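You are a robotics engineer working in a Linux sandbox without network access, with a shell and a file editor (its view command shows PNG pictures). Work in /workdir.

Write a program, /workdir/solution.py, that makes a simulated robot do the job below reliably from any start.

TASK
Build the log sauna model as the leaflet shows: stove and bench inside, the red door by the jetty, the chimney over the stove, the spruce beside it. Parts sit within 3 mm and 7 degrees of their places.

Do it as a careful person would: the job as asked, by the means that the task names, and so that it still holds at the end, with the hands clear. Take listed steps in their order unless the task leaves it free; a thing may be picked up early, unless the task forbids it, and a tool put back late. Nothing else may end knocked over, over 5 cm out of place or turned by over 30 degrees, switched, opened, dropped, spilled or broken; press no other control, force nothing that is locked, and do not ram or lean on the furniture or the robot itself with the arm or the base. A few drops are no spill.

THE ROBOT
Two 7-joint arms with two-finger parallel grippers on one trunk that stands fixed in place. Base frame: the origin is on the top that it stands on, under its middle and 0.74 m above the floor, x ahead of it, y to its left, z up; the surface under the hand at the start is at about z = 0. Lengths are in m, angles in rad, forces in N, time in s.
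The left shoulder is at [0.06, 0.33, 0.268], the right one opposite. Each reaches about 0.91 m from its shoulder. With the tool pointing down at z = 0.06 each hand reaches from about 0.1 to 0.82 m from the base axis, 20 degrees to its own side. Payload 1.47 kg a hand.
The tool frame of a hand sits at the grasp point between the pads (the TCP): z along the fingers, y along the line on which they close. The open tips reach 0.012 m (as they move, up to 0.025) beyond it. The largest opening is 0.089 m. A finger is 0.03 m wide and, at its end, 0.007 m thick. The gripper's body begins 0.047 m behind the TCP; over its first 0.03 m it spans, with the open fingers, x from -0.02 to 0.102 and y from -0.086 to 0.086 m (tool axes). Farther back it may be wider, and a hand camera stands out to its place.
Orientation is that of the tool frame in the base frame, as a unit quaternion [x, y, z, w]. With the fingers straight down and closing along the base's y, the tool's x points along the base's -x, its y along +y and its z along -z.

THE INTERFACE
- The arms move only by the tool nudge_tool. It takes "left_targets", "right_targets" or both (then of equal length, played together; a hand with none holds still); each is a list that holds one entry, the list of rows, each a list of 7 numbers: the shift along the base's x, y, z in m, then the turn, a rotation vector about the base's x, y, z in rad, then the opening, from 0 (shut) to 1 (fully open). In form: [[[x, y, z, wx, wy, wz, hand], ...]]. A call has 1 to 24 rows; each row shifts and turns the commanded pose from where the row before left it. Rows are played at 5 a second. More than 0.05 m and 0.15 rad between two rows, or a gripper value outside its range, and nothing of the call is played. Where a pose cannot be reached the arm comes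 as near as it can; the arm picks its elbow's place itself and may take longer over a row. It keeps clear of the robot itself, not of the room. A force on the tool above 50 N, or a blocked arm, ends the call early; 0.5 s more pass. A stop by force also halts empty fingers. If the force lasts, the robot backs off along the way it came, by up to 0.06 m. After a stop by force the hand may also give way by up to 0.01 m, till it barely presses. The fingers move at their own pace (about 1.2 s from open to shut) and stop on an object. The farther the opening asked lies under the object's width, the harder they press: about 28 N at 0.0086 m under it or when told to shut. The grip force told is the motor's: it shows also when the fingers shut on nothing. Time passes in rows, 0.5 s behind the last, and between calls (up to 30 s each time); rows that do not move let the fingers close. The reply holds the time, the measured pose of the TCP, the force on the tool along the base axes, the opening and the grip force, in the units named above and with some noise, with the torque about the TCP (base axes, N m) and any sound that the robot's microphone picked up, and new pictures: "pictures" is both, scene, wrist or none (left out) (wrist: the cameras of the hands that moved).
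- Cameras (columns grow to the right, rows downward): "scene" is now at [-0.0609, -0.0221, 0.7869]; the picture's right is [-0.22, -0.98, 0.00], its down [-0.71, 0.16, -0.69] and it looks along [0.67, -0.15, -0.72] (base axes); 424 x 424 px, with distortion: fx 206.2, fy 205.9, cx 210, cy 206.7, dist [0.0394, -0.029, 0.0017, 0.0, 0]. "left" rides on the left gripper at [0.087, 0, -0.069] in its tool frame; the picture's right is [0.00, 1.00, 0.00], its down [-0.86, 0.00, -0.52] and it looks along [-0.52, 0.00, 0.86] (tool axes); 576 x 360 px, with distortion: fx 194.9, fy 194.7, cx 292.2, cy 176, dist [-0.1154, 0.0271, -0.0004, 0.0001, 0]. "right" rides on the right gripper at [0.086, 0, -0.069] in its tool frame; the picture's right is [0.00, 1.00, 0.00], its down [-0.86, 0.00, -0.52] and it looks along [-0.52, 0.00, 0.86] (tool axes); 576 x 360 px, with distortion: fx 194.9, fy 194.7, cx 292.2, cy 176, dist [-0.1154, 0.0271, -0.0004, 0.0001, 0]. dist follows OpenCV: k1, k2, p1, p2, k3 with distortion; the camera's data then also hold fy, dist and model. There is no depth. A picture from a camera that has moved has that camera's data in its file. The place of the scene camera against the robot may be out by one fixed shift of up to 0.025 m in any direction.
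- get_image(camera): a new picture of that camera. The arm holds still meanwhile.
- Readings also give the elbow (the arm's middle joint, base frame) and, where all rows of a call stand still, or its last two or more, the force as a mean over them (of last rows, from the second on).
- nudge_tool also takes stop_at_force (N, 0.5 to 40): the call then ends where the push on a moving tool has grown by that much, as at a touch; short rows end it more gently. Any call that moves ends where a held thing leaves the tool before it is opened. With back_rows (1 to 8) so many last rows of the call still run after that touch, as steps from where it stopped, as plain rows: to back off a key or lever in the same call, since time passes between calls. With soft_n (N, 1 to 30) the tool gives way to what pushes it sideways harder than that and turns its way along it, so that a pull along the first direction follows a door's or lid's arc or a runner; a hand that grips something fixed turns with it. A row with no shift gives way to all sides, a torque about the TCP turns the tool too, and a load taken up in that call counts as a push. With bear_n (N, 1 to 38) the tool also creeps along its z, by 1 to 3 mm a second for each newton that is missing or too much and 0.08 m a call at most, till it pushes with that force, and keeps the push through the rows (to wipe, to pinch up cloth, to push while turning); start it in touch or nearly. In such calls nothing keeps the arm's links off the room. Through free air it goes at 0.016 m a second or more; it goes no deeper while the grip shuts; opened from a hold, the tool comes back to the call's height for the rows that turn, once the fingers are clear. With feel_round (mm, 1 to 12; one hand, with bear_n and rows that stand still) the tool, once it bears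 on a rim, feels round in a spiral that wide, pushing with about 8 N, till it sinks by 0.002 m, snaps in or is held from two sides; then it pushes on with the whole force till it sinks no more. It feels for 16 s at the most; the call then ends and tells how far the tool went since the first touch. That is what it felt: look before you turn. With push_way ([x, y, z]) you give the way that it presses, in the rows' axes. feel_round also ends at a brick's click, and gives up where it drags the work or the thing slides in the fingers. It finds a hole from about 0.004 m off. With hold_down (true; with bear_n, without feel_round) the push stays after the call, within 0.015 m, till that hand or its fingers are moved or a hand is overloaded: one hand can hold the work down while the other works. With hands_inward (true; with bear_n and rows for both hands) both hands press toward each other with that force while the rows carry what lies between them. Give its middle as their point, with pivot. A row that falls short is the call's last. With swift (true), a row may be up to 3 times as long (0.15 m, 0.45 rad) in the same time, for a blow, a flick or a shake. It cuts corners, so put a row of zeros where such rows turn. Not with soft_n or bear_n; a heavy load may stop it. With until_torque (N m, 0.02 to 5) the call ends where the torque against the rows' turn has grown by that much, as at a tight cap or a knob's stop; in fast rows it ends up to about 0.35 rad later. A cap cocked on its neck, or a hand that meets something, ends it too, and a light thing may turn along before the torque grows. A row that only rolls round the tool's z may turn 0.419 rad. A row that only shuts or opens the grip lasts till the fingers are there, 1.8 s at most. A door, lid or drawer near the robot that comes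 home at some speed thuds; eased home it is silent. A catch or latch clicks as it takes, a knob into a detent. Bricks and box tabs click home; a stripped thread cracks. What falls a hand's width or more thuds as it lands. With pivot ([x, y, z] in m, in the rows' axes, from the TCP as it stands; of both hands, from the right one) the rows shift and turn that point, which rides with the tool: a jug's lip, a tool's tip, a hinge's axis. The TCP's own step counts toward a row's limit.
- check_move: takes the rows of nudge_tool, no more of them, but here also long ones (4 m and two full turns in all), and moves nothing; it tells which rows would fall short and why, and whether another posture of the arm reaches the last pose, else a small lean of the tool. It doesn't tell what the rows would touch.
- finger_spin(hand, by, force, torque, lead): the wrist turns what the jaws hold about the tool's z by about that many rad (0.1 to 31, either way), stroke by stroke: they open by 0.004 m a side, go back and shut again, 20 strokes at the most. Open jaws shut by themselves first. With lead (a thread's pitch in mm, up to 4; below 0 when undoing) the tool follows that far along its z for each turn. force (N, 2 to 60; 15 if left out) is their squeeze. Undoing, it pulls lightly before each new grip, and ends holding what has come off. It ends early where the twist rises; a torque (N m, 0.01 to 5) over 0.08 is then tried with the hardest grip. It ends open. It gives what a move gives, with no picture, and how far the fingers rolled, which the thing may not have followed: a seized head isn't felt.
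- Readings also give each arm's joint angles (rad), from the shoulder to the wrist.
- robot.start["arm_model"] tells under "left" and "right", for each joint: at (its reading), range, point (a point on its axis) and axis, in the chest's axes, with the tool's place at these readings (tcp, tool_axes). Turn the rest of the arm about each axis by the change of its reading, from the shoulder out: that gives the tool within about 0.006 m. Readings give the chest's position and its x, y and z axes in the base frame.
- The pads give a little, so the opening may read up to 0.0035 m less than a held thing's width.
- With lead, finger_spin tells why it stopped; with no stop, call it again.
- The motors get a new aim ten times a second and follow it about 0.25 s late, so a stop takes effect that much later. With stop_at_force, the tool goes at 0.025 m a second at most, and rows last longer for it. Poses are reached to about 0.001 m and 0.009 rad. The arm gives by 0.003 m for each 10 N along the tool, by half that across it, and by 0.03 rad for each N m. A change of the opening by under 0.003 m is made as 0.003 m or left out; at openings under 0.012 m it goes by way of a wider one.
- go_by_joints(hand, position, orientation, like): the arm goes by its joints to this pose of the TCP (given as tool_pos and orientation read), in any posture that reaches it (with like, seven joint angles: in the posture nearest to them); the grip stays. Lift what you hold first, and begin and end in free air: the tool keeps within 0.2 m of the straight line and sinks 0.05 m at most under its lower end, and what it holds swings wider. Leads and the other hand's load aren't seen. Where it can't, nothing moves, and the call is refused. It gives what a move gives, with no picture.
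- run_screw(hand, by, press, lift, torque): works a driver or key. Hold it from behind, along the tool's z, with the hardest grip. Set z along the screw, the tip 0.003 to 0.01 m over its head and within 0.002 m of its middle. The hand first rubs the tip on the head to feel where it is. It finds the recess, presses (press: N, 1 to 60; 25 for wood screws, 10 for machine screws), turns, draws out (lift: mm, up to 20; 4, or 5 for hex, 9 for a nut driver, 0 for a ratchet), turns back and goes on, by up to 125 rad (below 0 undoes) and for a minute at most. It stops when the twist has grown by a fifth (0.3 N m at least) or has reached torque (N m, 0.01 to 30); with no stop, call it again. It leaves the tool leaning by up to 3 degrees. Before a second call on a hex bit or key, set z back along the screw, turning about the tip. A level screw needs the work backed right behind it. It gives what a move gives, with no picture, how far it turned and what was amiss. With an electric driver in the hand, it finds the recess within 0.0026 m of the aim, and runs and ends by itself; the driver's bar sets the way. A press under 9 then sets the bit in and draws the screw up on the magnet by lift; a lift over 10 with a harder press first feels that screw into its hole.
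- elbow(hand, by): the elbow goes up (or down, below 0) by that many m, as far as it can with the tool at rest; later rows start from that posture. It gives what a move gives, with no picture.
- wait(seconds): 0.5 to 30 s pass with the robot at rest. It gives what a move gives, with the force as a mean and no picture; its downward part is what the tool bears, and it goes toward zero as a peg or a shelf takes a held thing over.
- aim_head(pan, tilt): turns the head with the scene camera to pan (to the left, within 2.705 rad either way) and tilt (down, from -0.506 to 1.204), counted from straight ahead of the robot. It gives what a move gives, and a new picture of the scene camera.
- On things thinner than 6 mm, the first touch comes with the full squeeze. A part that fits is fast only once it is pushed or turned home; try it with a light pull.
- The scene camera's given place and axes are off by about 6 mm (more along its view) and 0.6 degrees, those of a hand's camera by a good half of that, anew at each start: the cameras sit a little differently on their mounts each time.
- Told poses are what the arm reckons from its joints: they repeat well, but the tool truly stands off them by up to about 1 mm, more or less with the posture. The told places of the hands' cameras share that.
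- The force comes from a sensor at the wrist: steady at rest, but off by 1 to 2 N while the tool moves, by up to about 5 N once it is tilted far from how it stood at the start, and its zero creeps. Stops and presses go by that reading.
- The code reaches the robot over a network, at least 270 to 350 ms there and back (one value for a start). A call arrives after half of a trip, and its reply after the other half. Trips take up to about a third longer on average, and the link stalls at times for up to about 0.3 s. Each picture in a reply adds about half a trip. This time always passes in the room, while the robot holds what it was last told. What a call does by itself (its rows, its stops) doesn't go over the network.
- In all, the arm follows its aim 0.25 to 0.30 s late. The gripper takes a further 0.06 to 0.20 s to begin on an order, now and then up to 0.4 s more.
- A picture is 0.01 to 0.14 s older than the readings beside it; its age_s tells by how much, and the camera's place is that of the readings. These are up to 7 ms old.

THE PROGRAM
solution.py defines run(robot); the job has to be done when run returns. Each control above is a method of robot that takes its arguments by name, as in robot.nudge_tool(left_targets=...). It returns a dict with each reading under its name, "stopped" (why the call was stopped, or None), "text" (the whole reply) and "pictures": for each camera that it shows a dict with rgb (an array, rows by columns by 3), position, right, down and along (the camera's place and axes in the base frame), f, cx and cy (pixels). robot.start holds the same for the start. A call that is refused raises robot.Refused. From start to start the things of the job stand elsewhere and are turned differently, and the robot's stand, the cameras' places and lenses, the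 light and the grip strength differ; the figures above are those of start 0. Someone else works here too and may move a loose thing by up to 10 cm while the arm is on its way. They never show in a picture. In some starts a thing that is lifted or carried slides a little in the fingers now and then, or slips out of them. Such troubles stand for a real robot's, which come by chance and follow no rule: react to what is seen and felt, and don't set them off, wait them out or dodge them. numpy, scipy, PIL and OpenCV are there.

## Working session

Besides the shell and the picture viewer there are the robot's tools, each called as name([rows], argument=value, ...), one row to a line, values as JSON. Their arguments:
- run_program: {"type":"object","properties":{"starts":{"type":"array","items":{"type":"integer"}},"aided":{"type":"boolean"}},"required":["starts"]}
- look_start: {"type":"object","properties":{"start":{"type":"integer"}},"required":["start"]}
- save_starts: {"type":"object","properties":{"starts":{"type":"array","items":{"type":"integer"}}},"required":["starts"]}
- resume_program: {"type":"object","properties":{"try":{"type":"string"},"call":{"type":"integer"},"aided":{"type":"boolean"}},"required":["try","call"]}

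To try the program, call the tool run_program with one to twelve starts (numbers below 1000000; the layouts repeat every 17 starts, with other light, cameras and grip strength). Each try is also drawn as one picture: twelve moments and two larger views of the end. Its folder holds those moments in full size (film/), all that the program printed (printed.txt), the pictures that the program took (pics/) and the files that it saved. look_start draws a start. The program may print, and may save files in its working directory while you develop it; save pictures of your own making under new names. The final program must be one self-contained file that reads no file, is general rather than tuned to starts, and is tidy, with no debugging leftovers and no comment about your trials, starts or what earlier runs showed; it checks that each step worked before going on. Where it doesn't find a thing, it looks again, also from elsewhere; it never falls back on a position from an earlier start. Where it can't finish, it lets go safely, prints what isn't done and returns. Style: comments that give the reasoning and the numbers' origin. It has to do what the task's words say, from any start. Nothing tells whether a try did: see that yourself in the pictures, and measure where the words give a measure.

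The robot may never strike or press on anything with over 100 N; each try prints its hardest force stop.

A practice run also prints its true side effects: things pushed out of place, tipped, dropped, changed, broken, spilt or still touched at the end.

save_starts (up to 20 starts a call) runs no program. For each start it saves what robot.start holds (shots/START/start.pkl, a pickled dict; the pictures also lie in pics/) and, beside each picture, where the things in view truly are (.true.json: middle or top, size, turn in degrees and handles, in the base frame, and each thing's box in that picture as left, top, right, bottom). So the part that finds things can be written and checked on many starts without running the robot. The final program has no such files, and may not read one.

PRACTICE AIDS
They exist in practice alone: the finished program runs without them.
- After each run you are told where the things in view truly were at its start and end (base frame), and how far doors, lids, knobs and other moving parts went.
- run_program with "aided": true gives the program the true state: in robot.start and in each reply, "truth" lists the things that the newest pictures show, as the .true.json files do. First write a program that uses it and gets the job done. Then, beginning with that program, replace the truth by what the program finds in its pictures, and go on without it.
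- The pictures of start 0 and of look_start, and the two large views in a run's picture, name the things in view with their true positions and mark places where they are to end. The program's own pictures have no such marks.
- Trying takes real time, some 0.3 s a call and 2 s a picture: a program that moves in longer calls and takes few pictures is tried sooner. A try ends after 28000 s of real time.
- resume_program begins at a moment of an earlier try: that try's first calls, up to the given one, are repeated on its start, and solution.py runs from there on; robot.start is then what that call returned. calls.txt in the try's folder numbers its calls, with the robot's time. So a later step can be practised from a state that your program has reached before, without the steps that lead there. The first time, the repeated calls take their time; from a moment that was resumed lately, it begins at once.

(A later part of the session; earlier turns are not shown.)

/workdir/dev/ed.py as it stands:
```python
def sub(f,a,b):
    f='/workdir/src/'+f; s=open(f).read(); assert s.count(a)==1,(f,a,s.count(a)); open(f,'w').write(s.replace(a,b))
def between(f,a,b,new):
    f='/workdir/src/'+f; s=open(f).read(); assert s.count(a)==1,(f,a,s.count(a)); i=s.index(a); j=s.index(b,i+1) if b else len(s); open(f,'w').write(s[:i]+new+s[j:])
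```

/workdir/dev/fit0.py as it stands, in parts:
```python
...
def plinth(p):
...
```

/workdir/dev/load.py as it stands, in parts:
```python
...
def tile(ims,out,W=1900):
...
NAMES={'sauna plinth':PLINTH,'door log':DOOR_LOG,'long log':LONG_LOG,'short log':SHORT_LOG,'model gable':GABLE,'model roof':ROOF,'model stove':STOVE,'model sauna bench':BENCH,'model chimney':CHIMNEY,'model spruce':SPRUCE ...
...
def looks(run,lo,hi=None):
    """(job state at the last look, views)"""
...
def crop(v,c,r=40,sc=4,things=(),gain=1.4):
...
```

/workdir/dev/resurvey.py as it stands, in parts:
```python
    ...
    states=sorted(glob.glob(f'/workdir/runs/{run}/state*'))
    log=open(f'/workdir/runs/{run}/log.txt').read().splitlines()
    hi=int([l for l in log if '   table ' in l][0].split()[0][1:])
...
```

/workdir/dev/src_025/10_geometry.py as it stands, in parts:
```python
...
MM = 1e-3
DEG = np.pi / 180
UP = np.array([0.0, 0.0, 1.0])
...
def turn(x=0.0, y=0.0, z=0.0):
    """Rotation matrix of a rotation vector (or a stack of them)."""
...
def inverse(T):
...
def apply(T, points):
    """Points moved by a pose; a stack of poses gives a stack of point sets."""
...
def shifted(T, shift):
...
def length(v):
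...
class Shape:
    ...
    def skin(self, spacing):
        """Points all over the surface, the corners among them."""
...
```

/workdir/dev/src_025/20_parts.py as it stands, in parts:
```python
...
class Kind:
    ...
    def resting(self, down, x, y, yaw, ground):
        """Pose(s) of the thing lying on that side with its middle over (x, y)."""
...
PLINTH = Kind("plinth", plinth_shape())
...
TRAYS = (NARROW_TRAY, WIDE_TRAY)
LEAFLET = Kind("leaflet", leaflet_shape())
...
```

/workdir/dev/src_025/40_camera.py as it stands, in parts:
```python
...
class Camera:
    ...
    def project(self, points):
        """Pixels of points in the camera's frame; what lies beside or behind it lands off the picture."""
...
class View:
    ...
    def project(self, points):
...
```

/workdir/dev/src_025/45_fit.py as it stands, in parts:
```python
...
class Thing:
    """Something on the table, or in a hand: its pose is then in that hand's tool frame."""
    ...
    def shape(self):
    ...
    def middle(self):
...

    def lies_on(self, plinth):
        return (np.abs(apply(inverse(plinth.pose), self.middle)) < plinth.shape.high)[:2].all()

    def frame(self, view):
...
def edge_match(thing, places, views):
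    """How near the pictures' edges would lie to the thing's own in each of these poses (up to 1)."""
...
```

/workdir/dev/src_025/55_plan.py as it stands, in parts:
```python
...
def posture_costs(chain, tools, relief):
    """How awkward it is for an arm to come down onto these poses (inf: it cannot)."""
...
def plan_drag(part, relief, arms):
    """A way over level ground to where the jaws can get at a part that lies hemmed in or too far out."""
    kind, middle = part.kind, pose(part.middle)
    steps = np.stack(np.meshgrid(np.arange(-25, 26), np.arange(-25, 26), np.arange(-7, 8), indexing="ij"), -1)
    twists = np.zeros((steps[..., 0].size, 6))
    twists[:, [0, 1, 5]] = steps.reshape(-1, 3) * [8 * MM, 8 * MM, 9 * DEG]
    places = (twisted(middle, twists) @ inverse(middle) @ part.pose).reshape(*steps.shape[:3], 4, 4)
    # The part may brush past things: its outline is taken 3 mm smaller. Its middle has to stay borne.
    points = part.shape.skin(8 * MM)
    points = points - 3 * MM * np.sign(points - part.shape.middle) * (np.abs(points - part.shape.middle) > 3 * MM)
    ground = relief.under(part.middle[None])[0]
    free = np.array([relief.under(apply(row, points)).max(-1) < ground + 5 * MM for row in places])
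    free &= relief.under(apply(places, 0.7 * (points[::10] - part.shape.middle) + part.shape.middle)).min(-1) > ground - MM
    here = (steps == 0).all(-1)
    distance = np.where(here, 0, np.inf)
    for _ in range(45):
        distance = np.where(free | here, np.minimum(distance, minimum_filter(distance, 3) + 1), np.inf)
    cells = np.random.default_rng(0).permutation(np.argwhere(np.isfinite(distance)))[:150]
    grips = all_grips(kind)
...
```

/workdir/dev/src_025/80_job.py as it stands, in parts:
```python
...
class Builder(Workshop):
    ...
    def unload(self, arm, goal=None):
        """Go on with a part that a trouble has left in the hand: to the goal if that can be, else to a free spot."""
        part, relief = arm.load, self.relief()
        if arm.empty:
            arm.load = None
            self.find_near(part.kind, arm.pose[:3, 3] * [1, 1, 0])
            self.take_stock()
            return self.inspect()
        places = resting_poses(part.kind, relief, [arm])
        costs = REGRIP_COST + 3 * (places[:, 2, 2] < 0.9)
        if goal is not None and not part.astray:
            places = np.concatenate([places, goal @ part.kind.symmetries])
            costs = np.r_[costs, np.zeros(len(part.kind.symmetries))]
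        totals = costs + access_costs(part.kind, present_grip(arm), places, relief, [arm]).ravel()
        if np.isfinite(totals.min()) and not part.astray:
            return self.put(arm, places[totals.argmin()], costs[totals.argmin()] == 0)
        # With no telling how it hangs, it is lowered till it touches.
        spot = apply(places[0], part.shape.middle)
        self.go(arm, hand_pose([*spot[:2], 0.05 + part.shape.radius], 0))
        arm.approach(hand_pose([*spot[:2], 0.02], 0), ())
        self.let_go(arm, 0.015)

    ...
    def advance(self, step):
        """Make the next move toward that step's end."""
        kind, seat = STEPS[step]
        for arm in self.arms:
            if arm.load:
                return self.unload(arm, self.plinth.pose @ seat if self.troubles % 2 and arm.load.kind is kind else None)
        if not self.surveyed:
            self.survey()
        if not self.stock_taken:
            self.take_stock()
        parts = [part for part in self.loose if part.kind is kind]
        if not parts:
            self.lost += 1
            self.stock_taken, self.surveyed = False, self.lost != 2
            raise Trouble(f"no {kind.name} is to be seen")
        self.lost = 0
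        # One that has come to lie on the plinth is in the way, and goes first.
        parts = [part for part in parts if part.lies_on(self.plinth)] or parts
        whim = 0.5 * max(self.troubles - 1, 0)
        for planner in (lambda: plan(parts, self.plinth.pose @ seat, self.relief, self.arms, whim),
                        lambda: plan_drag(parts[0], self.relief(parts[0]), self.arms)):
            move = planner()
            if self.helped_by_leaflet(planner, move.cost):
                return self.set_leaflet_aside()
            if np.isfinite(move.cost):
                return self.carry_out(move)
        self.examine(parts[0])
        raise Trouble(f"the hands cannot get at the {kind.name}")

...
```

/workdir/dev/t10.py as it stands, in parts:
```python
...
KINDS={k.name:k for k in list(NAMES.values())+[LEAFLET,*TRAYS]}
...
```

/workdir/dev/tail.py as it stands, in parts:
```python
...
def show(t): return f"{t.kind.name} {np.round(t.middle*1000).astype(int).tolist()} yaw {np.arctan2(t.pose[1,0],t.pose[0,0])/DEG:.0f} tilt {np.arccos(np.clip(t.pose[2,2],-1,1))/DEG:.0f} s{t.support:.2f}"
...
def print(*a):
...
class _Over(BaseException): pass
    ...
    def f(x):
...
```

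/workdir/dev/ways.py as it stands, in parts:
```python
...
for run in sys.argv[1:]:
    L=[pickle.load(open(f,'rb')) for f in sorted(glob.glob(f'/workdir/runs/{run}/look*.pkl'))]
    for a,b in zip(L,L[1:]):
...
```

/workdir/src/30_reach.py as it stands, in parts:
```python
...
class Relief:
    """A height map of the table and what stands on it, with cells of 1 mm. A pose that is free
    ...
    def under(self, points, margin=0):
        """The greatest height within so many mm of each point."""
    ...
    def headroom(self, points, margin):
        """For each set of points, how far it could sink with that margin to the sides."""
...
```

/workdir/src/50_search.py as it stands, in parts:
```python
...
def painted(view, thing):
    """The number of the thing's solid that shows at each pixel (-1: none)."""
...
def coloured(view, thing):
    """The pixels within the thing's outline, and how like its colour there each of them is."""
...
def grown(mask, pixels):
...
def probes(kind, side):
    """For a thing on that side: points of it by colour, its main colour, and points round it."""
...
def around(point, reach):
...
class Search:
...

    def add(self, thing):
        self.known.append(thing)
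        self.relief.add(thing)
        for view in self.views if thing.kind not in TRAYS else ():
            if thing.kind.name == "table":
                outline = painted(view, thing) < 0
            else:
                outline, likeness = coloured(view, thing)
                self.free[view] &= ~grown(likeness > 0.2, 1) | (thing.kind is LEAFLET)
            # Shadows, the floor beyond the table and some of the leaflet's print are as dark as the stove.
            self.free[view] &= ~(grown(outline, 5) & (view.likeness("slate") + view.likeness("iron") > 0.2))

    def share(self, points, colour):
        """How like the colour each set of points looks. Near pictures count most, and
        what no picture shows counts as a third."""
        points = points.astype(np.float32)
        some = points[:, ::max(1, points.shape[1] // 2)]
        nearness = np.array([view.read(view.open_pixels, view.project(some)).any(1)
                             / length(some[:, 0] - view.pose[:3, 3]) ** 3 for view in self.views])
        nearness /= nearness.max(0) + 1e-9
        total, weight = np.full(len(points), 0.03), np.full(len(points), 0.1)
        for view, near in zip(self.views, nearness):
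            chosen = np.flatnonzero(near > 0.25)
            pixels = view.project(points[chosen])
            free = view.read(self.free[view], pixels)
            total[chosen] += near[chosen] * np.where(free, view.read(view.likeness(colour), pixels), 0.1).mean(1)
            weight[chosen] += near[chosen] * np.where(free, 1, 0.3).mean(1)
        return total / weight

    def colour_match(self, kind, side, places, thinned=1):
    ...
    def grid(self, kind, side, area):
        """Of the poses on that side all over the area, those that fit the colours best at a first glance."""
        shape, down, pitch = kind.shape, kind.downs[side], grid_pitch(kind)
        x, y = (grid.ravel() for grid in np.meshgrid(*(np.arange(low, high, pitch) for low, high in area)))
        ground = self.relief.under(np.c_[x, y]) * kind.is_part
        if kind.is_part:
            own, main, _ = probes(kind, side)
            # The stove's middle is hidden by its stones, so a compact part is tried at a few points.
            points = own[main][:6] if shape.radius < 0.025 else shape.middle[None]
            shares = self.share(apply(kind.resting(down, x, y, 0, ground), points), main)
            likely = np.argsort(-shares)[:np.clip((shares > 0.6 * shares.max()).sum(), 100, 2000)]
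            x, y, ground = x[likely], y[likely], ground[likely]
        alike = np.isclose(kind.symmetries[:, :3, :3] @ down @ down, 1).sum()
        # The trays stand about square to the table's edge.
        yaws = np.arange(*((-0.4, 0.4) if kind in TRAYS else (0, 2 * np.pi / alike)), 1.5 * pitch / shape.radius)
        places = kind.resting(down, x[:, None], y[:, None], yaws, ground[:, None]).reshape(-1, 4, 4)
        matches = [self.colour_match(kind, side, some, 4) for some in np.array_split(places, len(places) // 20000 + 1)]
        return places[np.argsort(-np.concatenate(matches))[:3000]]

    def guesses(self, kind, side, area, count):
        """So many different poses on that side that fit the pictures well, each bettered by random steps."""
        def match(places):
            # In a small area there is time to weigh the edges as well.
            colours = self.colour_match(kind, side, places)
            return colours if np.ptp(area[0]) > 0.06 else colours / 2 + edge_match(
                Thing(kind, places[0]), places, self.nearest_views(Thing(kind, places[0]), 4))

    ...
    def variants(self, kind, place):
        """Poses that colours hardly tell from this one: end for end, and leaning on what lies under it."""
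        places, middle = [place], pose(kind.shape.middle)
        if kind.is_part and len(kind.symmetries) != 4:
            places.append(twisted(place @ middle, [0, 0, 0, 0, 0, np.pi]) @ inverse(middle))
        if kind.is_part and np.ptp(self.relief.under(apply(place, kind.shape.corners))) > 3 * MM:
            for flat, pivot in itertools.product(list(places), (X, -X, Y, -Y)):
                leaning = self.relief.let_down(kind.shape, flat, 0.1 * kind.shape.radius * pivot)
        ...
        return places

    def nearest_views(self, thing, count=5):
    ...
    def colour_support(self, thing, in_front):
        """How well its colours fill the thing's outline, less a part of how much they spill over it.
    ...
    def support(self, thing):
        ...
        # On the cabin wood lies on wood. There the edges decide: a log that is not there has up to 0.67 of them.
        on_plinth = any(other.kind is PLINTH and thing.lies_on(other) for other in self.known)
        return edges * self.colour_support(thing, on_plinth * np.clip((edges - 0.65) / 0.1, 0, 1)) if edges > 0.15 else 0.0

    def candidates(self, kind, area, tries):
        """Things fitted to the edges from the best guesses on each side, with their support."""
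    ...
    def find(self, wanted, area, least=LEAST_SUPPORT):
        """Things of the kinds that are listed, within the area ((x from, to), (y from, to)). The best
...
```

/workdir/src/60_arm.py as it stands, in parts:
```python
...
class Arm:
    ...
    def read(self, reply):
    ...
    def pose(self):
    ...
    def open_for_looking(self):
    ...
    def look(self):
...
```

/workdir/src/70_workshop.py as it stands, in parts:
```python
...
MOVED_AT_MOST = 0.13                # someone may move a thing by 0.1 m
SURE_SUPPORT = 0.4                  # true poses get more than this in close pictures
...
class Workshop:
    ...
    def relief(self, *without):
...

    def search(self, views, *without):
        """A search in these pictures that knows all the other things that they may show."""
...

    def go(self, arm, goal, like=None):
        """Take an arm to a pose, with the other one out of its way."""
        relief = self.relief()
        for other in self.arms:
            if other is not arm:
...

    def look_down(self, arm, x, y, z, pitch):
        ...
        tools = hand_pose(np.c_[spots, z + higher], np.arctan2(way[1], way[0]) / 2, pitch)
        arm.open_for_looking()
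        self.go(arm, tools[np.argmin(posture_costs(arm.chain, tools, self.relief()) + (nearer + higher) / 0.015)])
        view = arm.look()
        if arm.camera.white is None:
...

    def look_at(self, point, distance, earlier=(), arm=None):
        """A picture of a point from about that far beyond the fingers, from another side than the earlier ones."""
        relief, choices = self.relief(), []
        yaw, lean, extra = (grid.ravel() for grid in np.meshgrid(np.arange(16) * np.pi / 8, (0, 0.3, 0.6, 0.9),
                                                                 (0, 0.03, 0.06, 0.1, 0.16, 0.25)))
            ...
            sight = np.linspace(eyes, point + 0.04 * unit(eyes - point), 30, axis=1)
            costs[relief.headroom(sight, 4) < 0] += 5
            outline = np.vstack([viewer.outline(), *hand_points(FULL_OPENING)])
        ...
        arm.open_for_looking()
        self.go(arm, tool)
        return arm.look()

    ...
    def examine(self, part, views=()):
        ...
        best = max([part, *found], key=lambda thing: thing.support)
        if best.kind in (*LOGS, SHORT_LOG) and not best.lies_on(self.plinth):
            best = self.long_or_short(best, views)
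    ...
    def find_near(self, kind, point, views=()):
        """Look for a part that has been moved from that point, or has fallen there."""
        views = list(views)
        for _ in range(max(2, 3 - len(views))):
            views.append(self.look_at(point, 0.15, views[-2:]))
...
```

```bash
cd /workdir; cat > /tmp/e.py <<'E'
exec(open('/workdir/dev/ed.py').read())
between('50_search.py',"    def add(self, thing):","    def share(",'''    def on_plinth(self, thing):
        return any(other.kind is PLINTH and thing.lies_on(other) for other in self.known)

    def add(self, thing):
        self.known.append(thing)
        self.relief.add(thing)
        for view in self.views if thing.kind not in TRAYS else ():
            if thing.kind.name == "table":
                outline = painted(view, thing) < 0
            else:
                outline, likeness = coloured(view, thing)
                self.free[view] &= ~grown(likeness > 0.2, 1) | (thing.kind is LEAFLET)
            # Shadows, the floor beyond the table and some of the leaflet's print are as dark as the stove.
            # On the plinth shadows are coloured, so what is grey there is a part.
            if thing.kind is PLINTH or not self.on_plinth(thing):
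                shade = grown(outline, 5) & ~(outline & (thing.kind is PLINTH))
                self.free[view] &= ~(shade & (view.likeness("slate") + view.likeness("iron") > 0.2))

''')
sub('50_search.py',"""        on_plinth = any(other.kind is PLINTH and thing.lies_on(other) for other in self.known)
        return edges * self.colour_support(thing, on_plinth * np.clip((edges - 0.65) / 0.1, 0, 1)) if edges > 0.15 else 0.0
""","""        in_front = self.on_plinth(thing) * np.clip((edges - 0.65) / 0.1, 0, 1)
        return edges * self.colour_support(thing, in_front) if edges > 0.15 else 0.0
""")
E
python /tmp/e.py; cat > dev/t9.py <<'E'
__name__='x'; exec(open('/workdir/dev/t10.py').read())
ims=[]
j,V=looks('027_start51',151,157)
tr=[t for v in V for t in v.truth if 'log' in t['name'] and length(np.array(t['centre'])-j.plinth.middle)<0.12][0]; print({k:tr[k] for k in tr if k in('centre','yaw','tilt')})
ims+=[crop(v,tr['centre'],90,2,[],1.0) for v in V]
S=j.search(V)
for v in V:
    u=v.project(np.array(tr['centre'])).astype(int); lo_=np.clip(u-90,0,[576-180,360-180])
    m=np.dstack([S.free[v]*255.,v.likeness('wood')*255,v.likeness('pale')*255])[lo_[1]:lo_[1]+180,lo_[0]:lo_[0]+180]
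    ims.append(cv2.resize(m.astype('u1'),None,fx=2,fy=2,interpolation=cv2.INTER_NEAREST))
j,V=looks('027_start51',855,869)
ims+=[crop(v,(0.462,-0.162,0.14),90,2,[],1.0) for v in V]
tile(ims,'/workdir/v/a.png',1100)
E
OMP_NUM_THREADS=1 python dev/t9.py
```

```text
{'centre': [0.495, -0.167, 0.039], 'yaw': -84.0, 'tilt': 58}
```

View /workdir/v/a.png

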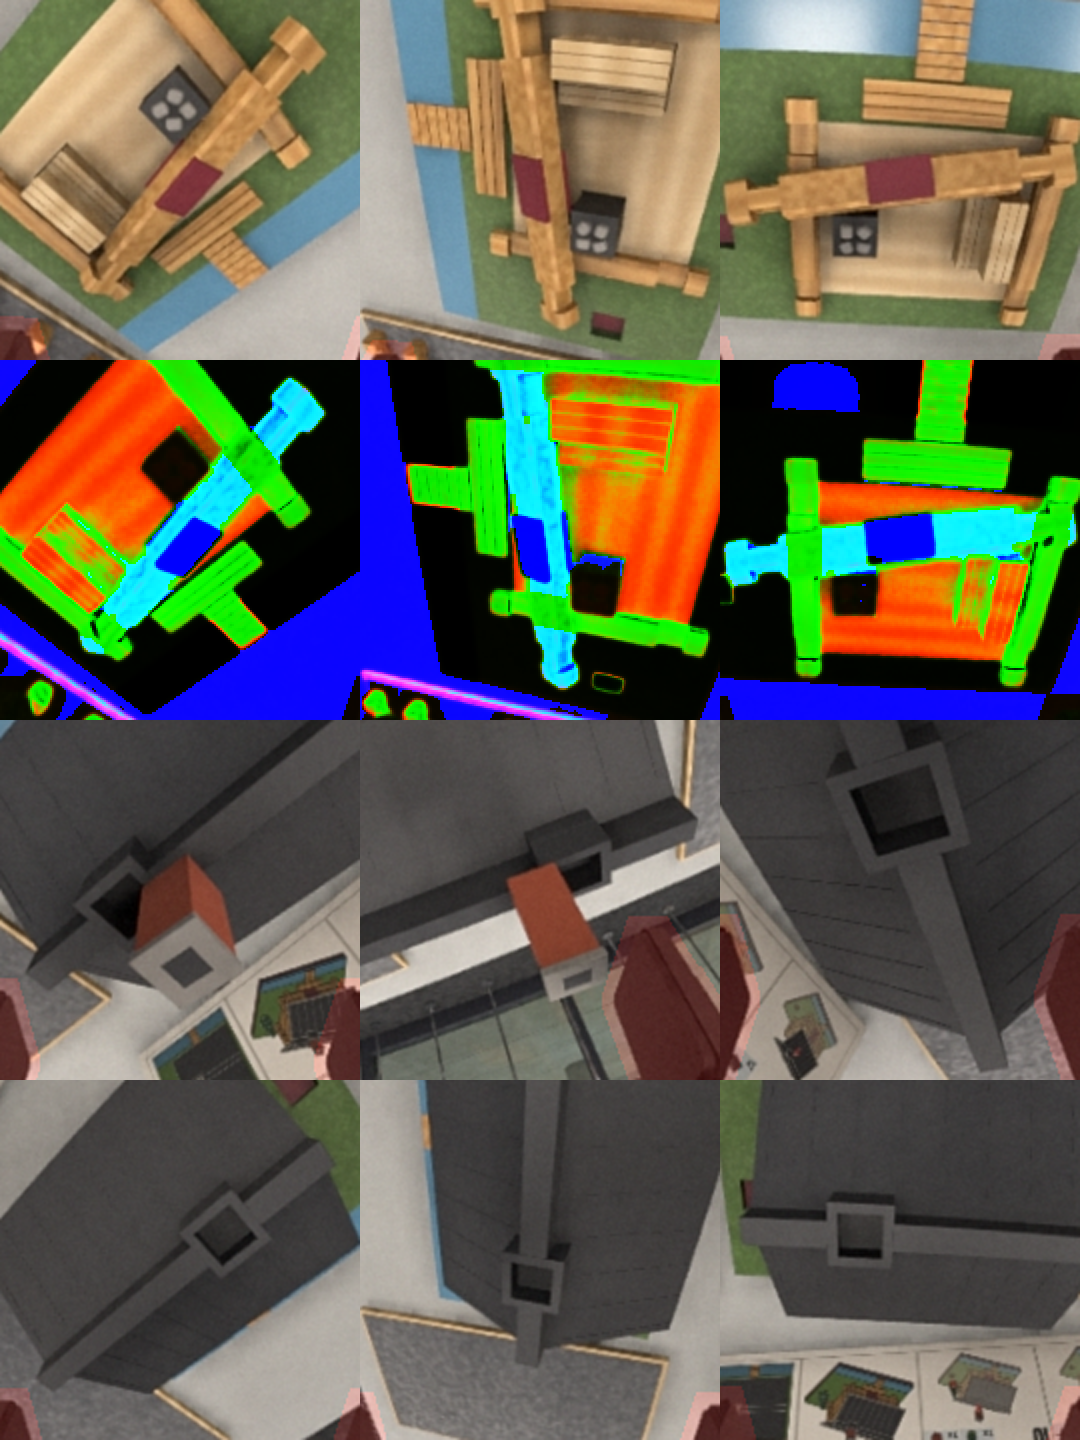

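```bash
cd /workdir; cat > /tmp/e.py <<'E'
exec(open('/workdir/dev/ed.py').read())
sub('70_workshop.py','''    def search(self, views, *without):''','''    def wary_relief(self):
        """The relief for going to look: after a trouble, a fallen part may stand unseen on top of the cabin."""
        lifted = [Thing(part.kind, shifted(part.pose, 0.05 * UP)) for part in self.built if self.troubles]
        return Relief(self.things + self.unseen + lifted, floor=-0.02)

    def search(self, views, *without):''')
sub('70_workshop.py','''    def go(self, arm, goal, like=None):
        """Take an arm to a pose, with the other one out of its way."""
        relief = self.relief()
''','''    def go(self, arm, goal, like=None, relief=None):
        """Take an arm to a pose, with the other one out of its way."""
        relief = relief or self.relief()
''')
sub('70_workshop.py','''        arm.open_for_looking()
        self.go(arm, tools[np.argmin(posture_costs(arm.chain, tools, self.relief()) + (nearer + higher) / 0.015)])
''','''        relief = self.wary_relief()
        costs = posture_costs(arm.chain, tools, relief) + (nearer + higher) / 0.015
        costs[relief.headroom(apply(tools, arm.outline()), 12) < 0.025] += 20
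        arm.open_for_looking()
        self.go(arm, tools[costs.argmin()], relief=relief)
''')
sub('70_workshop.py',"        relief, choices = self.relief(), []\n","        relief, seen, choices = self.wary_relief(), self.relief(), []\n")
sub('70_workshop.py',"costs[relief.headroom(sight, 4) < 0] += 5","costs[seen.headroom(sight, 4) < 0] += 5")
sub('70_workshop.py',"""        self.go(arm, tool)
        return arm.look()""","""        self.go(arm, tool, relief=relief)
        return arm.look()""")
sub('70_workshop.py',"""        views = list(views)
        for _ in range(max(2, 3 - len(views))):""","""        views, point = list(views), np.r_[point[:2], np.clip(self.relief().under(point[None], 20), 0, 0.08)]
        for _ in range(max(2, 3 - len(views))):""")
sub('80_job.py',"self.find_near(part.kind, arm.pose[:3, 3] * [1, 1, 0])","self.find_near(part.kind, arm.pose[:3, 3])")
E
python /tmp/e.py; cat > dev/falls.py <<'E'
__name__='x'; exec(open('/workdir/dev/t10.py').read())
import re
def cases(runs):
    for run in runs:
        log=open(f'/workdir/runs/{run}/log.txt').read().splitlines()
        for k,l in enumerate(log):
            m=re.match(r'\[(\d+) .*find_near (.*) \[(.*)\]',l)
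            if m and 'unload' in log[k-1]:
                n=int(m[1]); calls=[c for c in (int(f[-8:-4]) for f in sorted(glob.glob(f'/workdir/runs/{run}/look*.pkl'))) if c>n][:3]
                j,V=looks(run,calls[0],calls[-1]); kind=KINDS[m[2]]; point=np.array(m[3].split(),float)/1000
                T=[t for v in V for t in v.truth or [] if NAMES.get(t['name']) is kind and all(length(np.array(t['centre'])-p.middle)>0.006 for p in j.loose+j.built)]
                T.sort(key=lambda t:length(np.array(t['centre'])-point))
                yield run,n,j,V,kind,point,T[0] if T else None
if __name__=='x' and sys.argv[1:]:
  for run,n,j,V,kind,point,t in cases(sys.argv[1:]):
    if os.environ.get('ON') and not (t and Thing(kind,pose(t['centre'])).lies_on(j.plinth)): continue
    t0=time.time(); f=j.search(V).find([kind],around(point,MOVED_AT_MOST),(SURE_SUPPORT-0.15)*kind.clarity)
    print(run,n,[(show(p),round(float(p.support),2)) for p in f],'TRUE',t and (np.round(np.array(t['centre'])*1000).astype(int).tolist(),t['yaw'],t.get('tilt')),round(time.time()-t0),flush=True)
E
export OMP_NUM_THREADS=1; (python dev/falls.py 027_start51 027_start52 > /tmp/f1.txt 2>&1 &); python dev/falls.py 027_start54 027_start55 027_start57; sleep 20; cat /tmp/f1.txt; grep -n "^class Kind" -A40 src/20_parts.py
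```

```text
027_start54 146 [('bench [385, -146, 11] yaw -178 tilt 135', 0.8)] TRUE ([386, -145, 12], -179.0, 133) 4
027_start54 281 [('short log [604, -111, 27] yaw 95 tilt 90', 0.74)] TRUE ([605, -110, 28], 95.0, 90) 2
027_start54 433 [('short log [623, -171, 30] yaw 92 tilt 0', 0.71)] TRUE ([624, -170, 31], 92.0, 0) 2
027_start54 572 [] TRUE ([514, -134, 101], 4.0, 0) 9
027_start55 249 [('door log [600, -535, 30] yaw 78 tilt 90', 0.6)] TRUE ([599, -536, 31], 78.0, 96) 4
027_start55 442 [('door log [548, -498, 60] yaw 86 tilt 0', 0.63)] TRUE ([547, -498, 61], 86.0, 0) 10
027_start55 557 [('door log [621, -440, 32] yaw 84 tilt 1', 0.71)] TRUE ([620, -441, 33], 84.0, 1) 2
027_start55 692 [] TRUE None 5
027_start57 67 [('stove [506, -329, 31] yaw -89 tilt 90', 0.35)] TRUE ([505, -331, 32], 176.0, 90) 5
027_start51 150 [] TRUE ([495, -167, 39], -84.0, 58) 8
027_start51 237 [('door log [494, 86, 19] yaw 89 tilt 0', 0.69)] TRUE ([495, 86, 19], 89.0, 0) 2
027_start51 352 [] TRUE ([508, -162, 36], -93.0, 58) 9
027_start51 432 [('door log [602, -151, 9] yaw 97 tilt 0', 0.5)] TRUE None 5
027_start51 610 [('door log [479, -139, 59] yaw 87 tilt 3', 0.66)] TRUE ([479, -140, 60], 87.0, 4) 9
027_start51 721 [('door log [546, -213, 32] yaw 83 tilt 2', 0.67)] TRUE ([546, -214, 33], 84.0, 2) 8
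027_start51 854 [('chimney [462, -162, 152] yaw -5 tilt 0', 0.37)] TRUE None 7
027_start52 133 [('stove [555, -458, 31] yaw -21 tilt 90', 0.46)] TRUE ([556, -457, 32], 9.0, 90) 4
128:class Kind:
129-    """A sort of thing: its shape, the turns that leave it alike, the sides that it can lie on
130-    (as the way down in its own frame, upright first) and the lines along which jaws may close on it."""
131-
132-    def __init__(self, name, shape, symmetries=(), downs=((0, 0, -1),), grip_axes=(), clarity=1.0, sharpness=1.0):
133-        self.name, self.shape = name, shape
134-        # Against a wooden part: how well it stands out in pictures all in all, and how well its edges do.
135-        self.clarity, self.sharpness = clarity, sharpness
136-        self.symmetries = pose(rotation=[turn()] + list(symmetries))
137-        self.downs = unit(np.array(downs, float))
138-        self.grip_axes = unit(np.array(grip_axes, float).reshape(-1, 3))
139-        self.is_part = len(grip_axes) > 0
140-
141-    def resting(self, down, x, y, yaw, ground):
142-        """Pose(s) of the thing lying on that side with its middle over (x, y)."""
143-        lying = turn_onto(down, -UP)
144-        height = -((self.shape.corners - self.shape.middle) @ lying[2]).min()
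145-        middle = np.stack(np.broadcast_arrays(x, y, ground + height), -1)
146-        return pose(middle, turn(z=yaw) @ lying) @ pose(-self.shape.middle)
147-
148-
149-X, Y, Z = np.eye(3)
150-HALF_TURNS = [turn(*np.pi * axis) for axis in (X, Y, Z)]
151-QUARTER_TURNS = [turn(z=k * np.pi / 2) for k in (1, 2, 3)]
152-ROUND_ABOUT = [np.array([np.cos(a), np.sin(a), 0]) for a in np.arange(8) * np.pi / 8]
153-
154-PLINTH = Kind("plinth", plinth_shape())
155-NARROW_TRAY = Kind("narrow tray", tray_shape(153, 97), HALF_TURNS[2:])
156-WIDE_TRAY = Kind("wide tray", tray_shape(148.5, 160), HALF_TURNS[2:])
157-TRAYS = (NARROW_TRAY, WIDE_TRAY)
158-LEAFLET = Kind("leaflet", leaflet_shape())
159-DOOR_LOG = Kind("door log", log_shape(80, END_WALL, door=True), HALF_TURNS, [-Z, Y], [Y, Z])
160-LONG_LOG = Kind("long log", log_shape(80, END_WALL), HALF_TURNS, [-Z, Y], [Y, Z])
161-SHORT_LOG = Kind("short log", log_shape(60, SIDE_WALL), HALF_TURNS, [-Z, Y], [Y, Z])
162-GABLE = Kind("gable", gable_shape(), HALF_TURNS[2:], [-Z, Y, (0.6, 0, 1)], [Y, Z])
163-ROOF = Kind("roof", roof_shape(), [], [-Z], [Y], clarity=0.75, sharpness=0.8)
164-STOVE = Kind("stove", stove_shape(), QUARTER_TURNS, [-Z, X, Z], [X, Y, Z], clarity=0.55, sharpness=0.8)
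165-BENCH = Kind("bench", bench_shape(), [], [-Z, -X, X, Y, -Y, (1, 0, 1), Z], [X, Y, Z])
166-CHIMNEY = Kind("chimney", chimney_shape(), QUARTER_TURNS, [-Z, (1, 0, -0.027), Z], [X, Y, Z], clarity=0.8, sharpness=0.9)
167-# A fallen spruce rests on its crown, tip down by 11 degrees, at any roll.
168-SPRUCE = Kind("spruce", spruce_shape(), QUARTER_TURNS, [-Z] + [a + 0.2 * Z for a in ROUND_ABOUT[:4]], ROUND_ABOUT,
```

```bash
cd /workdir; cat > /tmp/e.py <<'E'
exec(open('/workdir/dev/ed.py').read())
sub('50_search.py',"""        matches = [self.colour_match(kind, side, some, 4) for some""","""        if kind.is_part:
            # On the plinth a part may bridge the walls, high above what lies under its middle.
            high = self.on_plinth(apply(places, shape.middle))
            points = shape.middle + (shape.skin(12 * MM) - shape.middle) * [0.95, 0.7, 1]
            places[high, 2, 3] -= self.relief.headroom(apply(places[high].astype(np.float32), points), 0)
        matches = [self.colour_match(kind, side, some, 4) for some""")
sub('50_search.py','''    def on_plinth(self, thing):
        return any(other.kind is PLINTH and thing.lies_on(other) for other in self.known)
''','''    def on_plinth(self, points):
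        return np.any([other.is_under(points) & (other.kind is PLINTH) for other in self.known], 0)
''')
sub('50_search.py',"not self.on_plinth(thing):","not self.on_plinth(thing.middle):")
sub('50_search.py',"self.on_plinth(thing) *","self.on_plinth(thing.middle) *")
sub('45_fit.py','''    def lies_on(self, plinth):
        return (np.abs(apply(inverse(plinth.pose), self.middle)) < plinth.shape.high)[:2].all()
''','''    def is_under(self, points):
        return (np.abs(apply(inverse(self.pose), points)) < self.shape.high)[..., :2].all(-1)
''')
sub('70_workshop.py',"not best.lies_on(self.plinth)","not self.plinth.is_under(best.middle)")
sub('80_job.py',"if part.lies_on(self.plinth)]","if self.plinth.is_under(part.middle)]")
sub('50_search.py',"""        if kind.is_part and np.ptp(self.relief.under(apply(place, kind.shape.corners))) > 3 * MM:
""","""        if len(kind.symmetries) == 4 and kind.shape.radius > 0.05 and self.on_plinth((place @ middle)[:3, 3]):
            # In a notch or against a wall a log may come to rest at any roll.
            places += [place @ pose(rotation=turn(x=roll)) for roll in (30 * DEG, -30 * DEG)]
        if kind.is_part and np.ptp(self.relief.under(apply(place, kind.shape.corners))) > 3 * MM:
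""")
E
python /tmp/e.py; grep -n "lies_on" src/*.py dev/*.py; sed -i 's/Thing(kind,pose(t\[.centre.\])).lies_on(j.plinth)/j.plinth.is_under(np.array(t["centre"]))/' dev/falls.py; sed -n 44,50p src/10_geometry.py; export ON=1 OMP_NUM_THREADS=1; (python dev/falls.py 027_start51 027_start52 > /tmp/f1.txt 2>&1 &); python dev/falls.py 027_start54 027_start55 027_start57; sleep 30; cat /tmp/f1.txt
```

```text
dev/falls.py:16:    if os.environ.get('ON') and not (t and Thing(kind,pose(t['centre'])).lies_on(j.plinth)): continue


def apply(T, points):
    """Points moved by a pose; a stack of poses gives a stack of point sets."""
    origin = T[:3, 3] if T.ndim == 2 else T[..., None, :3, 3]
    return np.asarray(points) @ np.swapaxes(T[..., :3, :3], -1, -2) + origin

Traceback (most recent call last):
  File "/workdir/dev/falls.py", line 17, in <module>
    t0=time.time(); f=j.search(V).find([kind],around(point,MOVED_AT_MOST),(SURE_SUPPORT-0.15)*kind.clarity)
                      ~~~~~~~~~~~~~~~~^^^^^^^^^^^^^^^^^^^^^^^^^^^^^^^^^^^^^^^^^^^^^^^^^^^^^^^^^^^^^^^^^^^^^
  File "/workdir/src/50_search.py", line 275, in find
    supports |= self.candidates(kind, area, wanted.count(kind) + 3)
                ~~~~~~~~~~~~~~~^^^^^^^^^^^^^^^^^^^^^^^^^^^^^^^^^^^^
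  File "/workdir/src/50_search.py", line 245, in candidates
    guesses = [guess for side in range(len(kind.downs)) for guess in self.guesses(kind, side, area, tries)]
                                                                     ~~~~~~~~~~~~^^^^^^^^^^^^^^^^^^^^^^^^^
  File "/workdir/src/50_search.py", line 172, in guesses
    places = self.grid(kind, side, area)
  File "/workdir/src/50_search.py", line 160, in grid
    places[high, 2, 3] -= self.relief.headroom(apply(places[high].astype(np.float32), points), 0)
    ~~~~~~^^^^^^^^^^^^
IndexError: too many indices for array: array is 3-dimensional, but 4 were indexedTraceback (most recent call last):
  File "/workdir/dev/falls.py", line 17, in <module>
    t0=time.time(); f=j.search(V).find([kind],around(point,MOVED_AT_MOST),(SURE_SUPPORT-0.15)*kind.clarity)
                      ~~~~~~~~~~~~~~~~^^^^^^^^^^^^^^^^^^^^^^^^^^^^^^^^^^^^^^^^^^^^^^^^^^^^^^^^^^^^^^^^^^^^^
  File "/workdir/src/50_search.py", line 275, in find
    supports |= self.candidates(kind, area, wanted.count(kind) + 3)
                ~~~~~~~~~~~~~~~^^^^^^^^^^^^^^^^^^^^^^^^^^^^^^^^^^^^
  File "/workdir/src/50_search.py", line 245, in candidates
    guesses = [guess for side in range(len(kind.downs)) for guess in self.guesses(kind, side, area, tries)]
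                                                                     ~~~~~~~~~~~~^^^^^^^^^^^^^^^^^^^^^^^^^
  File "/workdir/src/50_search.py", line 172, in guesses
    places = self.grid(kind, side, area)
  File "/workdir/src/50_search.py", line 160, in grid
    places[high, 2, 3] -= self.relief.headroom(apply(places[high].astype(np.float32), points), 0)
    ~~~~~~^^^^^^^^^^^^
IndexError: too many indices for array: array is 3-dimensional, but 4 were indexed
```

```bash
cd /workdir; cat > /tmp/e.py <<'E'
exec(open('/workdir/dev/ed.py').read())
between('50_search.py',"            high = self.on_plinth(apply(places, shape.middle))","        matches = [self.colour_match(kind, side, some, 4)","""            high = self.on_plinth((places @ pose(shape.middle))[:, :3, 3])
            places[high, 2, 3] += 2 * MM - self.relief.headroom(apply(places[high].astype(np.float32), shape.core(2 * MM)), 0)
""")
between('50_search.py',"    def on_plinth(self, points):","    def add(self, thing):","""    def on_plinth(self, points):
        plinths = [thing for thing in self.known if thing.kind is PLINTH]
        return plinths[0].is_under(points) if plinths else np.zeros(points.shape[:-1], bool)

""")
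sub('55_plan.py',"""    points = part.shape.skin(8 * MM)
    points = points - 3 * MM * np.sign(points - part.shape.middle) * (np.abs(points - part.shape.middle) > 3 * MM)
""","""    points = part.shape.core(3 * MM)
""")
E
python /tmp/e.py; grep -n "def skin" -B2 -A22 src/10_geometry.py
```

```text
161-
162-    @functools.cache
163:    def skin(self, spacing):
164-        """Points all over the surface, the corners among them."""
165-        points = []
166-        for a, b, c in np.vstack([s.triangles for s in self.solids]):
167-            n = int(2 * max(length(b - a), length(c - a), length(c - b)) / spacing) + 1
168-            i, j = np.triu_indices(n + 1)
169-            points.append(a + np.outer(i, b - a) / n + np.outer(n - j, c - a) / n)
170-        points = np.vstack(points)
171-        _, first = np.unique(np.round(points / spacing), axis=0, return_index=True)
172-        points = np.unique(np.round(np.vstack([self.corners, points[first]]), 6), axis=0)
173-        return points[self.depths(points).min(1) > -0.1 * MM]
174-
175-    @functools.cached_property
176-    def balance(self):
177-        """The centre of its volume."""
178-        points = np.random.default_rng(0).uniform(self.low, self.high, (5000, 3))
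179-        return points[self.depths(points).min(1) < 0].mean(0)
180-
181-    @functools.cached_property
182-    def edges(self):
183-        """Points along the edges that a camera can see, each with its direction and its two faces."""
184-        rows = []
185-        for solid in self.solids:
```

```bash
cd /workdir; cat > /tmp/e.py <<'E'
exec(open('/workdir/dev/ed.py').read())
sub('10_geometry.py','''    @functools.cached_property
    def balance(self):''','''    def core(self, inset):
        """Points on the surface of the shape made so much smaller all round."""
        points = self.skin(8 * MM)
        return points - inset * np.sign(points - self.middle) * (np.abs(points - self.middle) > inset)

    @functools.cached_property
    def balance(self):''')
E
python /tmp/e.py; export ON=1 OMP_NUM_THREADS=1; (python dev/falls.py 027_start51 027_start52 > /tmp/f1.txt 2>&1 &); python dev/falls.py 027_start54 027_start55 027_start57; sleep 40; cat /tmp/f1.txt
```

```text
027_start54 281 [('short log [604, -111, 27] yaw 95 tilt 94', 0.75)] TRUE ([605, -110, 28], 95.0, 90) 6
027_start54 433 [('short log [623, -171, 30] yaw 92 tilt 4', 0.72)] TRUE ([624, -170, 31], 92.0, 0) 4
027_start51 150 [('door log [495, -166, 39] yaw 96 tilt 54', 0.45)] TRUE ([495, -167, 39], -84.0, 58) 21
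027_start51 352 [('door log [507, -162, 36] yaw 87 tilt 64', 0.53)] TRUE ([508, -162, 36], -93.0, 58) 19bash: 24166 Killed                     python dev/falls.py 027_start54 027_start55 027_start57
```

```bash
cd /workdir; cat > /tmp/e.py <<'E'
exec(open('/workdir/dev/ed.py').read())
between('50_search.py',"""        if kind.is_part:
            # On the plinth a part may bridge""","        return places[np.argsort(-np.concatenate(matches))","""        core, matches = np.random.default_rng(0).permutation(shape.core(2 * MM))[:120], []
        for some in np.array_split(places, len(places) // 10000 + 1):
            # On the plinth a part may bridge the walls, high above what lies under its middle.
            high = self.on_plinth((some @ pose(shape.middle))[:, :3, 3]) & kind.is_part
            some[high, 2, 3] += 2 * MM - self.relief.headroom(apply(some[high], core), 0)
            matches.append(self.colour_match(kind, side, some, 4))
""")
E
python /tmp/e.py; export ON=1 OMP_NUM_THREADS=1; (python dev/falls.py 027_start51 027_start52 027_start57 > /tmp/f1.txt 2>&1 &); /usr/bin/time -f %MkB python dev/falls.py 027_start54 027_start55 ; sleep 70; cat /tmp/f1.txt
```

```text
027_start51 150 [('door log [495, -166, 39] yaw 96 tilt 57', 0.48)] TRUE ([495, -167, 39], -84.0, 58) 20
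027_start51 352 [('door log [507, -162, 36] yaw 87 tilt 64', 0.53)] TRUE ([508, -162, 36], -93.0, 58) 18
027_start51 610 [('door log [479, -139, 59] yaw 87 tilt 4', 0.67)] TRUE ([479, -140, 60], 87.0, 4) 20
027_start51 721 [('door log [546, -213, 32] yaw 83 tilt 2', 0.67)] TRUE ([546, -214, 33], 84.0, 2) 5
027_start52 133 [('stove [555, -458, 31] yaw -21 tilt 90', 0.46)] TRUE ([556, -457, 32], 9.0, 90) 4bash: /usr/bin/time: No such file or directory
```

```bash
cd /workdir; export ON=1 OMP_NUM_THREADS=1; python dev/falls.py 027_start54 027_start55; cat /tmp/f1.txt | tail -1
```

```text
027_start54 281 [('short log [604, -111, 27] yaw 95 tilt 94', 0.75)] TRUE ([605, -110, 28], 95.0, 90) 5
027_start54 433 [('short log [623, -171, 30] yaw 92 tilt 4', 0.72)] TRUE ([624, -170, 31], 92.0, 0) 4
027_start54 572 [('roof [513, -134, 101] yaw 4 tilt 0', 0.7)] TRUE ([514, -134, 101], 4.0, 0) 5
027_start55 249 [('door log [600, -535, 31] yaw 78 tilt 83', 0.65)] TRUE ([599, -536, 31], 78.0, 96) 19
027_start55 442 [('door log [548, -498, 60] yaw 86 tilt 0', 0.63)] TRUE ([547, -498, 61], 86.0, 0) 7
027_start55 557 [('door log [621, -440, 32] yaw 84 tilt 1', 0.71)] TRUE ([620, -441, 33], 84.0, 1) 4
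027_start57 67 [] TRUE ([505, -331, 32], 176.0, 90) 5
```

```bash
cd /workdir; cat > dev/t9.py <<'E'
import sys; sys.argv=sys.argv[:1]; exec(open('/workdir/dev/falls.py').read())
run,n,j,V,kind,point,t=next(cases(['027_start57']))
S=j.search(V)
for side in range(3):
    for m,p in S.guesses(kind,side,around(point,0.13),4): print(side,round(m,2),show(Thing(kind,p)))
for th,s in sorted(S.candidates(kind,around(point,0.13),4).items(),key=lambda i:-i[1])[:6]: print(show(th),round(s,2))
E
OMP_NUM_THREADS=1 python dev/t9.py
```

```text
0 0.19 stove [503, -310, 38] yaw 25 tilt 0
0 0.19 stove [501, -310, 38] yaw 37 tilt 0
0 0.25 stove [537, -317, 38] yaw 18 tilt 0
0 0.19 stove [501, -309, 38] yaw 31 tilt 0
1 0.43 stove [501, -462, 32] yaw -76 tilt 90
1 0.43 stove [491, -463, 32] yaw -76 tilt 90
1 0.43 stove [490, -463, 32] yaw -73 tilt 90
1 0.42 stove [530, -462, 32] yaw -95 tilt 90
2 0.14 stove [505, -333, 38] yaw -92 tilt 180
2 0.16 stove [506, -353, 38] yaw -86 tilt 180
2 0.18 stove [511, -311, 38] yaw 173 tilt 180
2 0.19 stove [510, -311, 38] yaw 175 tilt 180
stove [491, -463, 31] yaw 83 tilt 90 0.07
stove [490, -462, 32] yaw 154 tilt 90 0.07
stove [506, -334, 37] yaw -92 tilt 180 0.06
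stove [530, -464, 31] yaw 91 tilt 90 0.06
stove [501, -463, 31] yaw 44 tilt 90 0.05
stove [512, -310, 38] yaw 175 tilt 180 0.04
```

```bash
cd /workdir; cat > /tmp/e.py <<'E'
exec(open('/workdir/dev/ed.py').read())
between('50_search.py',"            # In a small area there is time to weigh the edges as well.","        places = self.grid(kind, side, area)","""            # Where a few pictures show the whole area there is time to weigh the edges as well.
            colours = self.colour_match(kind, side, places)
            if np.ptp(area[0]) > 0.3:
                return colours
            return colours / 2 + edge_match(Thing(kind, places[0]), places, views)

        middle = [*np.mean(area, 1), 0.02]
        views = self.nearest_views(Thing(kind, pose(middle - kind.shape.middle)), 4)
""")
E
python /tmp/e.py; grep -n "def guesses" -A30 src/50_search.py | head -20; export OMP_NUM_THREADS=1; unset ON; (python dev/falls.py 027_start51 027_start52 027_start57 025_start66 024_start49 > /tmp/f1.txt 2>&1 &); python dev/falls.py 027_start54 027_start55 021_start37 021_start38 021_start41 020_start35 020_start39; sleep 10; cat /tmp/f1.txt
```

```text
165:    def guesses(self, kind, side, area, count):
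166-        """So many different poses on that side that fit the pictures well, each bettered by random steps."""
167-        def match(places):
168-            # Where a few pictures show the whole area there is time to weigh the edges as well.
169-            colours = self.colour_match(kind, side, places)
170-            if np.ptp(area[0]) > 0.3:
171-                return colours
172-            return colours / 2 + edge_match(Thing(kind, places[0]), places, views)
173-
174-        middle = [*np.mean(area, 1), 0.02]
175-        views = self.nearest_views(Thing(kind, pose(middle - kind.shape.middle)), 4)
176-        places = self.grid(kind, side, area)
177-        middle, random = pose(kind.shape.middle), np.random.default_rng(0)
178-        places = places[np.argsort(-match(places))] @ middle
179-        spread = grid_pitch(kind) * np.array([0.5, 0.5, 0, 0, 0, 1 / kind.shape.radius])
180-        for _ in range(count):
181-            best = places[0]
182-            for scale in (2.5, 1.5, 0.8, 0.4):
183-                tries = twisted(best, np.r_[[np.zeros(6)], random.normal(size=(100, 6)) * spread * scale])
184-                matches = match(tries @ inverse(middle))
027_start54 146 [('bench [385, -146, 11] yaw -178 tilt 135', 0.8)] TRUE ([386, -145, 12], -179.0, 133) 3
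027_start54 281 [('short log [604, -111, 27] yaw 95 tilt 94', 0.75)] TRUE ([605, -110, 28], 95.0, 90) 5
027_start54 433 [('short log [623, -171, 30] yaw 92 tilt 4', 0.72)] TRUE ([624, -170, 31], 92.0, 0) 4
027_start54 572 [('roof [513, -134, 101] yaw 4 tilt 0', 0.7)] TRUE ([514, -134, 101], 4.0, 0) 5
027_start55 249 [('door log [600, -535, 31] yaw 78 tilt 83', 0.66)] TRUE ([599, -536, 31], 78.0, 96) 20
027_start55 442 [('door log [548, -498, 60] yaw 86 tilt 0', 0.64)] TRUE ([547, -498, 61], 86.0, 0) 8
027_start55 557 [('door log [621, -440, 32] yaw 84 tilt 1', 0.71)] TRUE ([620, -441, 33], 84.0, 1) 3
027_start55 692 [] TRUE None 6
021_start37 452 [('roof [540, -336, 45] yaw -69 tilt 5', 0.5)] TRUE ([541, -336, 45], -69.0, 5) 7
021_start38 345 [('short log [657, -582, 15] yaw 46 tilt 27', 0.61)] TRUE ([656, -581, 15], 46.0, 170) 3
021_start38 606 [('chimney [564, -258, 18] yaw -179 tilt 89', 0.46)] TRUE None 3
021_start38 646 [('chimney [562, -265, 18] yaw -168 tilt 89', 0.48)] TRUE None 3
021_start41 135 [('door log [484, 373, 18] yaw 91 tilt 1', 0.6)] TRUE ([482, 374, 19], 91.0, 0) 2
021_start41 496 [('spruce [597, 353, 21] yaw -106 tilt 103', 0.57)] TRUE None 5
020_start35 251 [('short log [706, -581, 6] yaw 15 tilt 90', 0.71)] TRUE ([707, -580, 7], 15.0, 90) 2
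020_start39 355 [('short log [521, -299, 16] yaw 94 tilt 90', 0.58)] TRUE ([521, -299, 16], 94.0, 90) 2
027_start51 150 [('door log [495, -166, 39] yaw 96 tilt 60', 0.48)] TRUE ([495, -167, 39], -84.0, 58) 19
027_start51 237 [('door log [494, 86, 19] yaw 89 tilt 0', 0.69)] TRUE ([495, 86, 19], 89.0, 0) 2
027_start51 352 [('door log [507, -162, 36] yaw 87 tilt 65', 0.53)] TRUE ([508, -162, 36], -93.0, 58) 19
027_start51 432 [] TRUE None 15
027_start51 610 [('door log [479, -139, 59] yaw 87 tilt 4', 0.65)] TRUE ([479, -140, 60], 87.0, 4) 8
027_start51 721 [('door log [546, -213, 32] yaw 83 tilt 4', 0.68)] TRUE ([546, -214, 33], 84.0, 2) 5
027_start51 854 [('chimney [462, -162, 152] yaw -5 tilt 0', 0.37)] TRUE None 7
027_start52 133 [('stove [555, -458, 31] yaw -21 tilt 90', 0.46)] TRUE ([556, -457, 32], 9.0, 90) 5
027_start57 67 [] TRUE ([505, -331, 32], 176.0, 90) 6
025_start66 357 [('short log [535, -678, 15] yaw 93 tilt 90', 0.7)] TRUE ([534, -678, 16], 93.0, 90) 2
025_start66 424 [('short log [454, 67, 6] yaw 63 tilt 90', 0.75)] TRUE ([454, 67, 7], -117.0, 90) 1
```

```bash
cd /workdir; cat > dev/t9.py <<'E'
import sys; sys.argv=sys.argv[:1]; exec(open('/workdir/dev/falls.py').read())
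run,n,j,V,kind,point,t=next(cases(['027_start57']))
S=j.search(V)
for side in range(3):
    for m,p in S.guesses(kind,side,around(point,0.13),4): print(side,round(m,2),show(Thing(kind,p)))
P=kind.resting(X,0.505,-0.331,np.arange(8)*np.pi/4,0.0205)
print(S.colour_match(kind,1,P), edge_match(Thing(kind,P[0]),P,V))
G=S.grid(kind,1,around(point,0.13)); d=length((G@pose(kind.shape.middle))[:,:3,3]-[0.505,-0.331,0.032]); print(len(G),np.flatnonzero(d<0.005)[:10], S.colour_match(kind,1,G[[0,100,1000,2999]]))
own,main,ring=probes(kind,1); print(main,{k:(len(v),S.share(apply(P,v),k)) for k,v in own.items()},S.share(apply(P,ring),main))
print([np.log(v.rgb[tuple(v.project(np.array([0.505,-0.331,0.04])).astype(int)[::-1])]/v.camera.white+0.03) for v in V],V[0].camera.white)
E
OMP_NUM_THREADS=1 python dev/t9.py; sed -n 29,36p src/40_camera.py
```

```text
0 0.31 stove [503, -331, 38] yaw 4 tilt 0
0 0.35 stove [501, -310, 38] yaw -1 tilt 0
0 0.31 stove [503, -329, 38] yaw 99 tilt 0
0 0.33 stove [501, -310, 38] yaw 87 tilt 0
1 0.44 stove [488, -461, 32] yaw -94 tilt 90
1 0.43 stove [460, -269, 42] yaw -179 tilt 90
1 0.44 stove [520, -278, 42] yaw -14 tilt 90
1 0.54 stove [387, -338, 34] yaw 179 tilt 90
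2 0.35 stove [504, -333, 38] yaw -100 tilt 180
2 0.34 stove [505, -334, 38] yaw 169 tilt 180
2 0.3 stove [508, -302, 38] yaw -86 tilt 180
2 0.33 stove [508, -302, 38] yaw 178 tilt 180
[0.116 0.073 0.094 0.068 0.163 0.102 0.086 0.065] [0.23  0.135 0.505 0.184 0.27  0.159 0.522 0.162]
3000 [] [0.425 0.359 0.222 0.191]
iron {np.str_('iron'): (32, array([0.475, 0.483, 0.501, 0.475, 0.485, 0.523, 0.505, 0.489])), np.str_('stone'): (32, array([0.248, 0.126, 0.163, 0.146, 0.33 , 0.158, 0.153, 0.122]))} [0.351 0.331 0.34  0.346 0.35  0.341 0.347 0.344]
[array([-0.791, -0.773, -0.762], dtype=float32), array([-0.889, -0.881, -0.869], dtype=float32), array([-0.827, -0.82 , -0.82 ], dtype=float32)] [189. 190. 190.]
    def balance(self, view):
        """Take the white from a wide picture of the table, which is the brightest large thing in it."""
        pixels = view.rgb[view.open_pixels]
        least = pixels.min(1)
        self.white = np.median(pixels[least > np.percentile(least, 75)], 0)

    def project(self, points):
        """Pixels of points in the camera's frame; what lies beside or behind it lands off the picture."""
```

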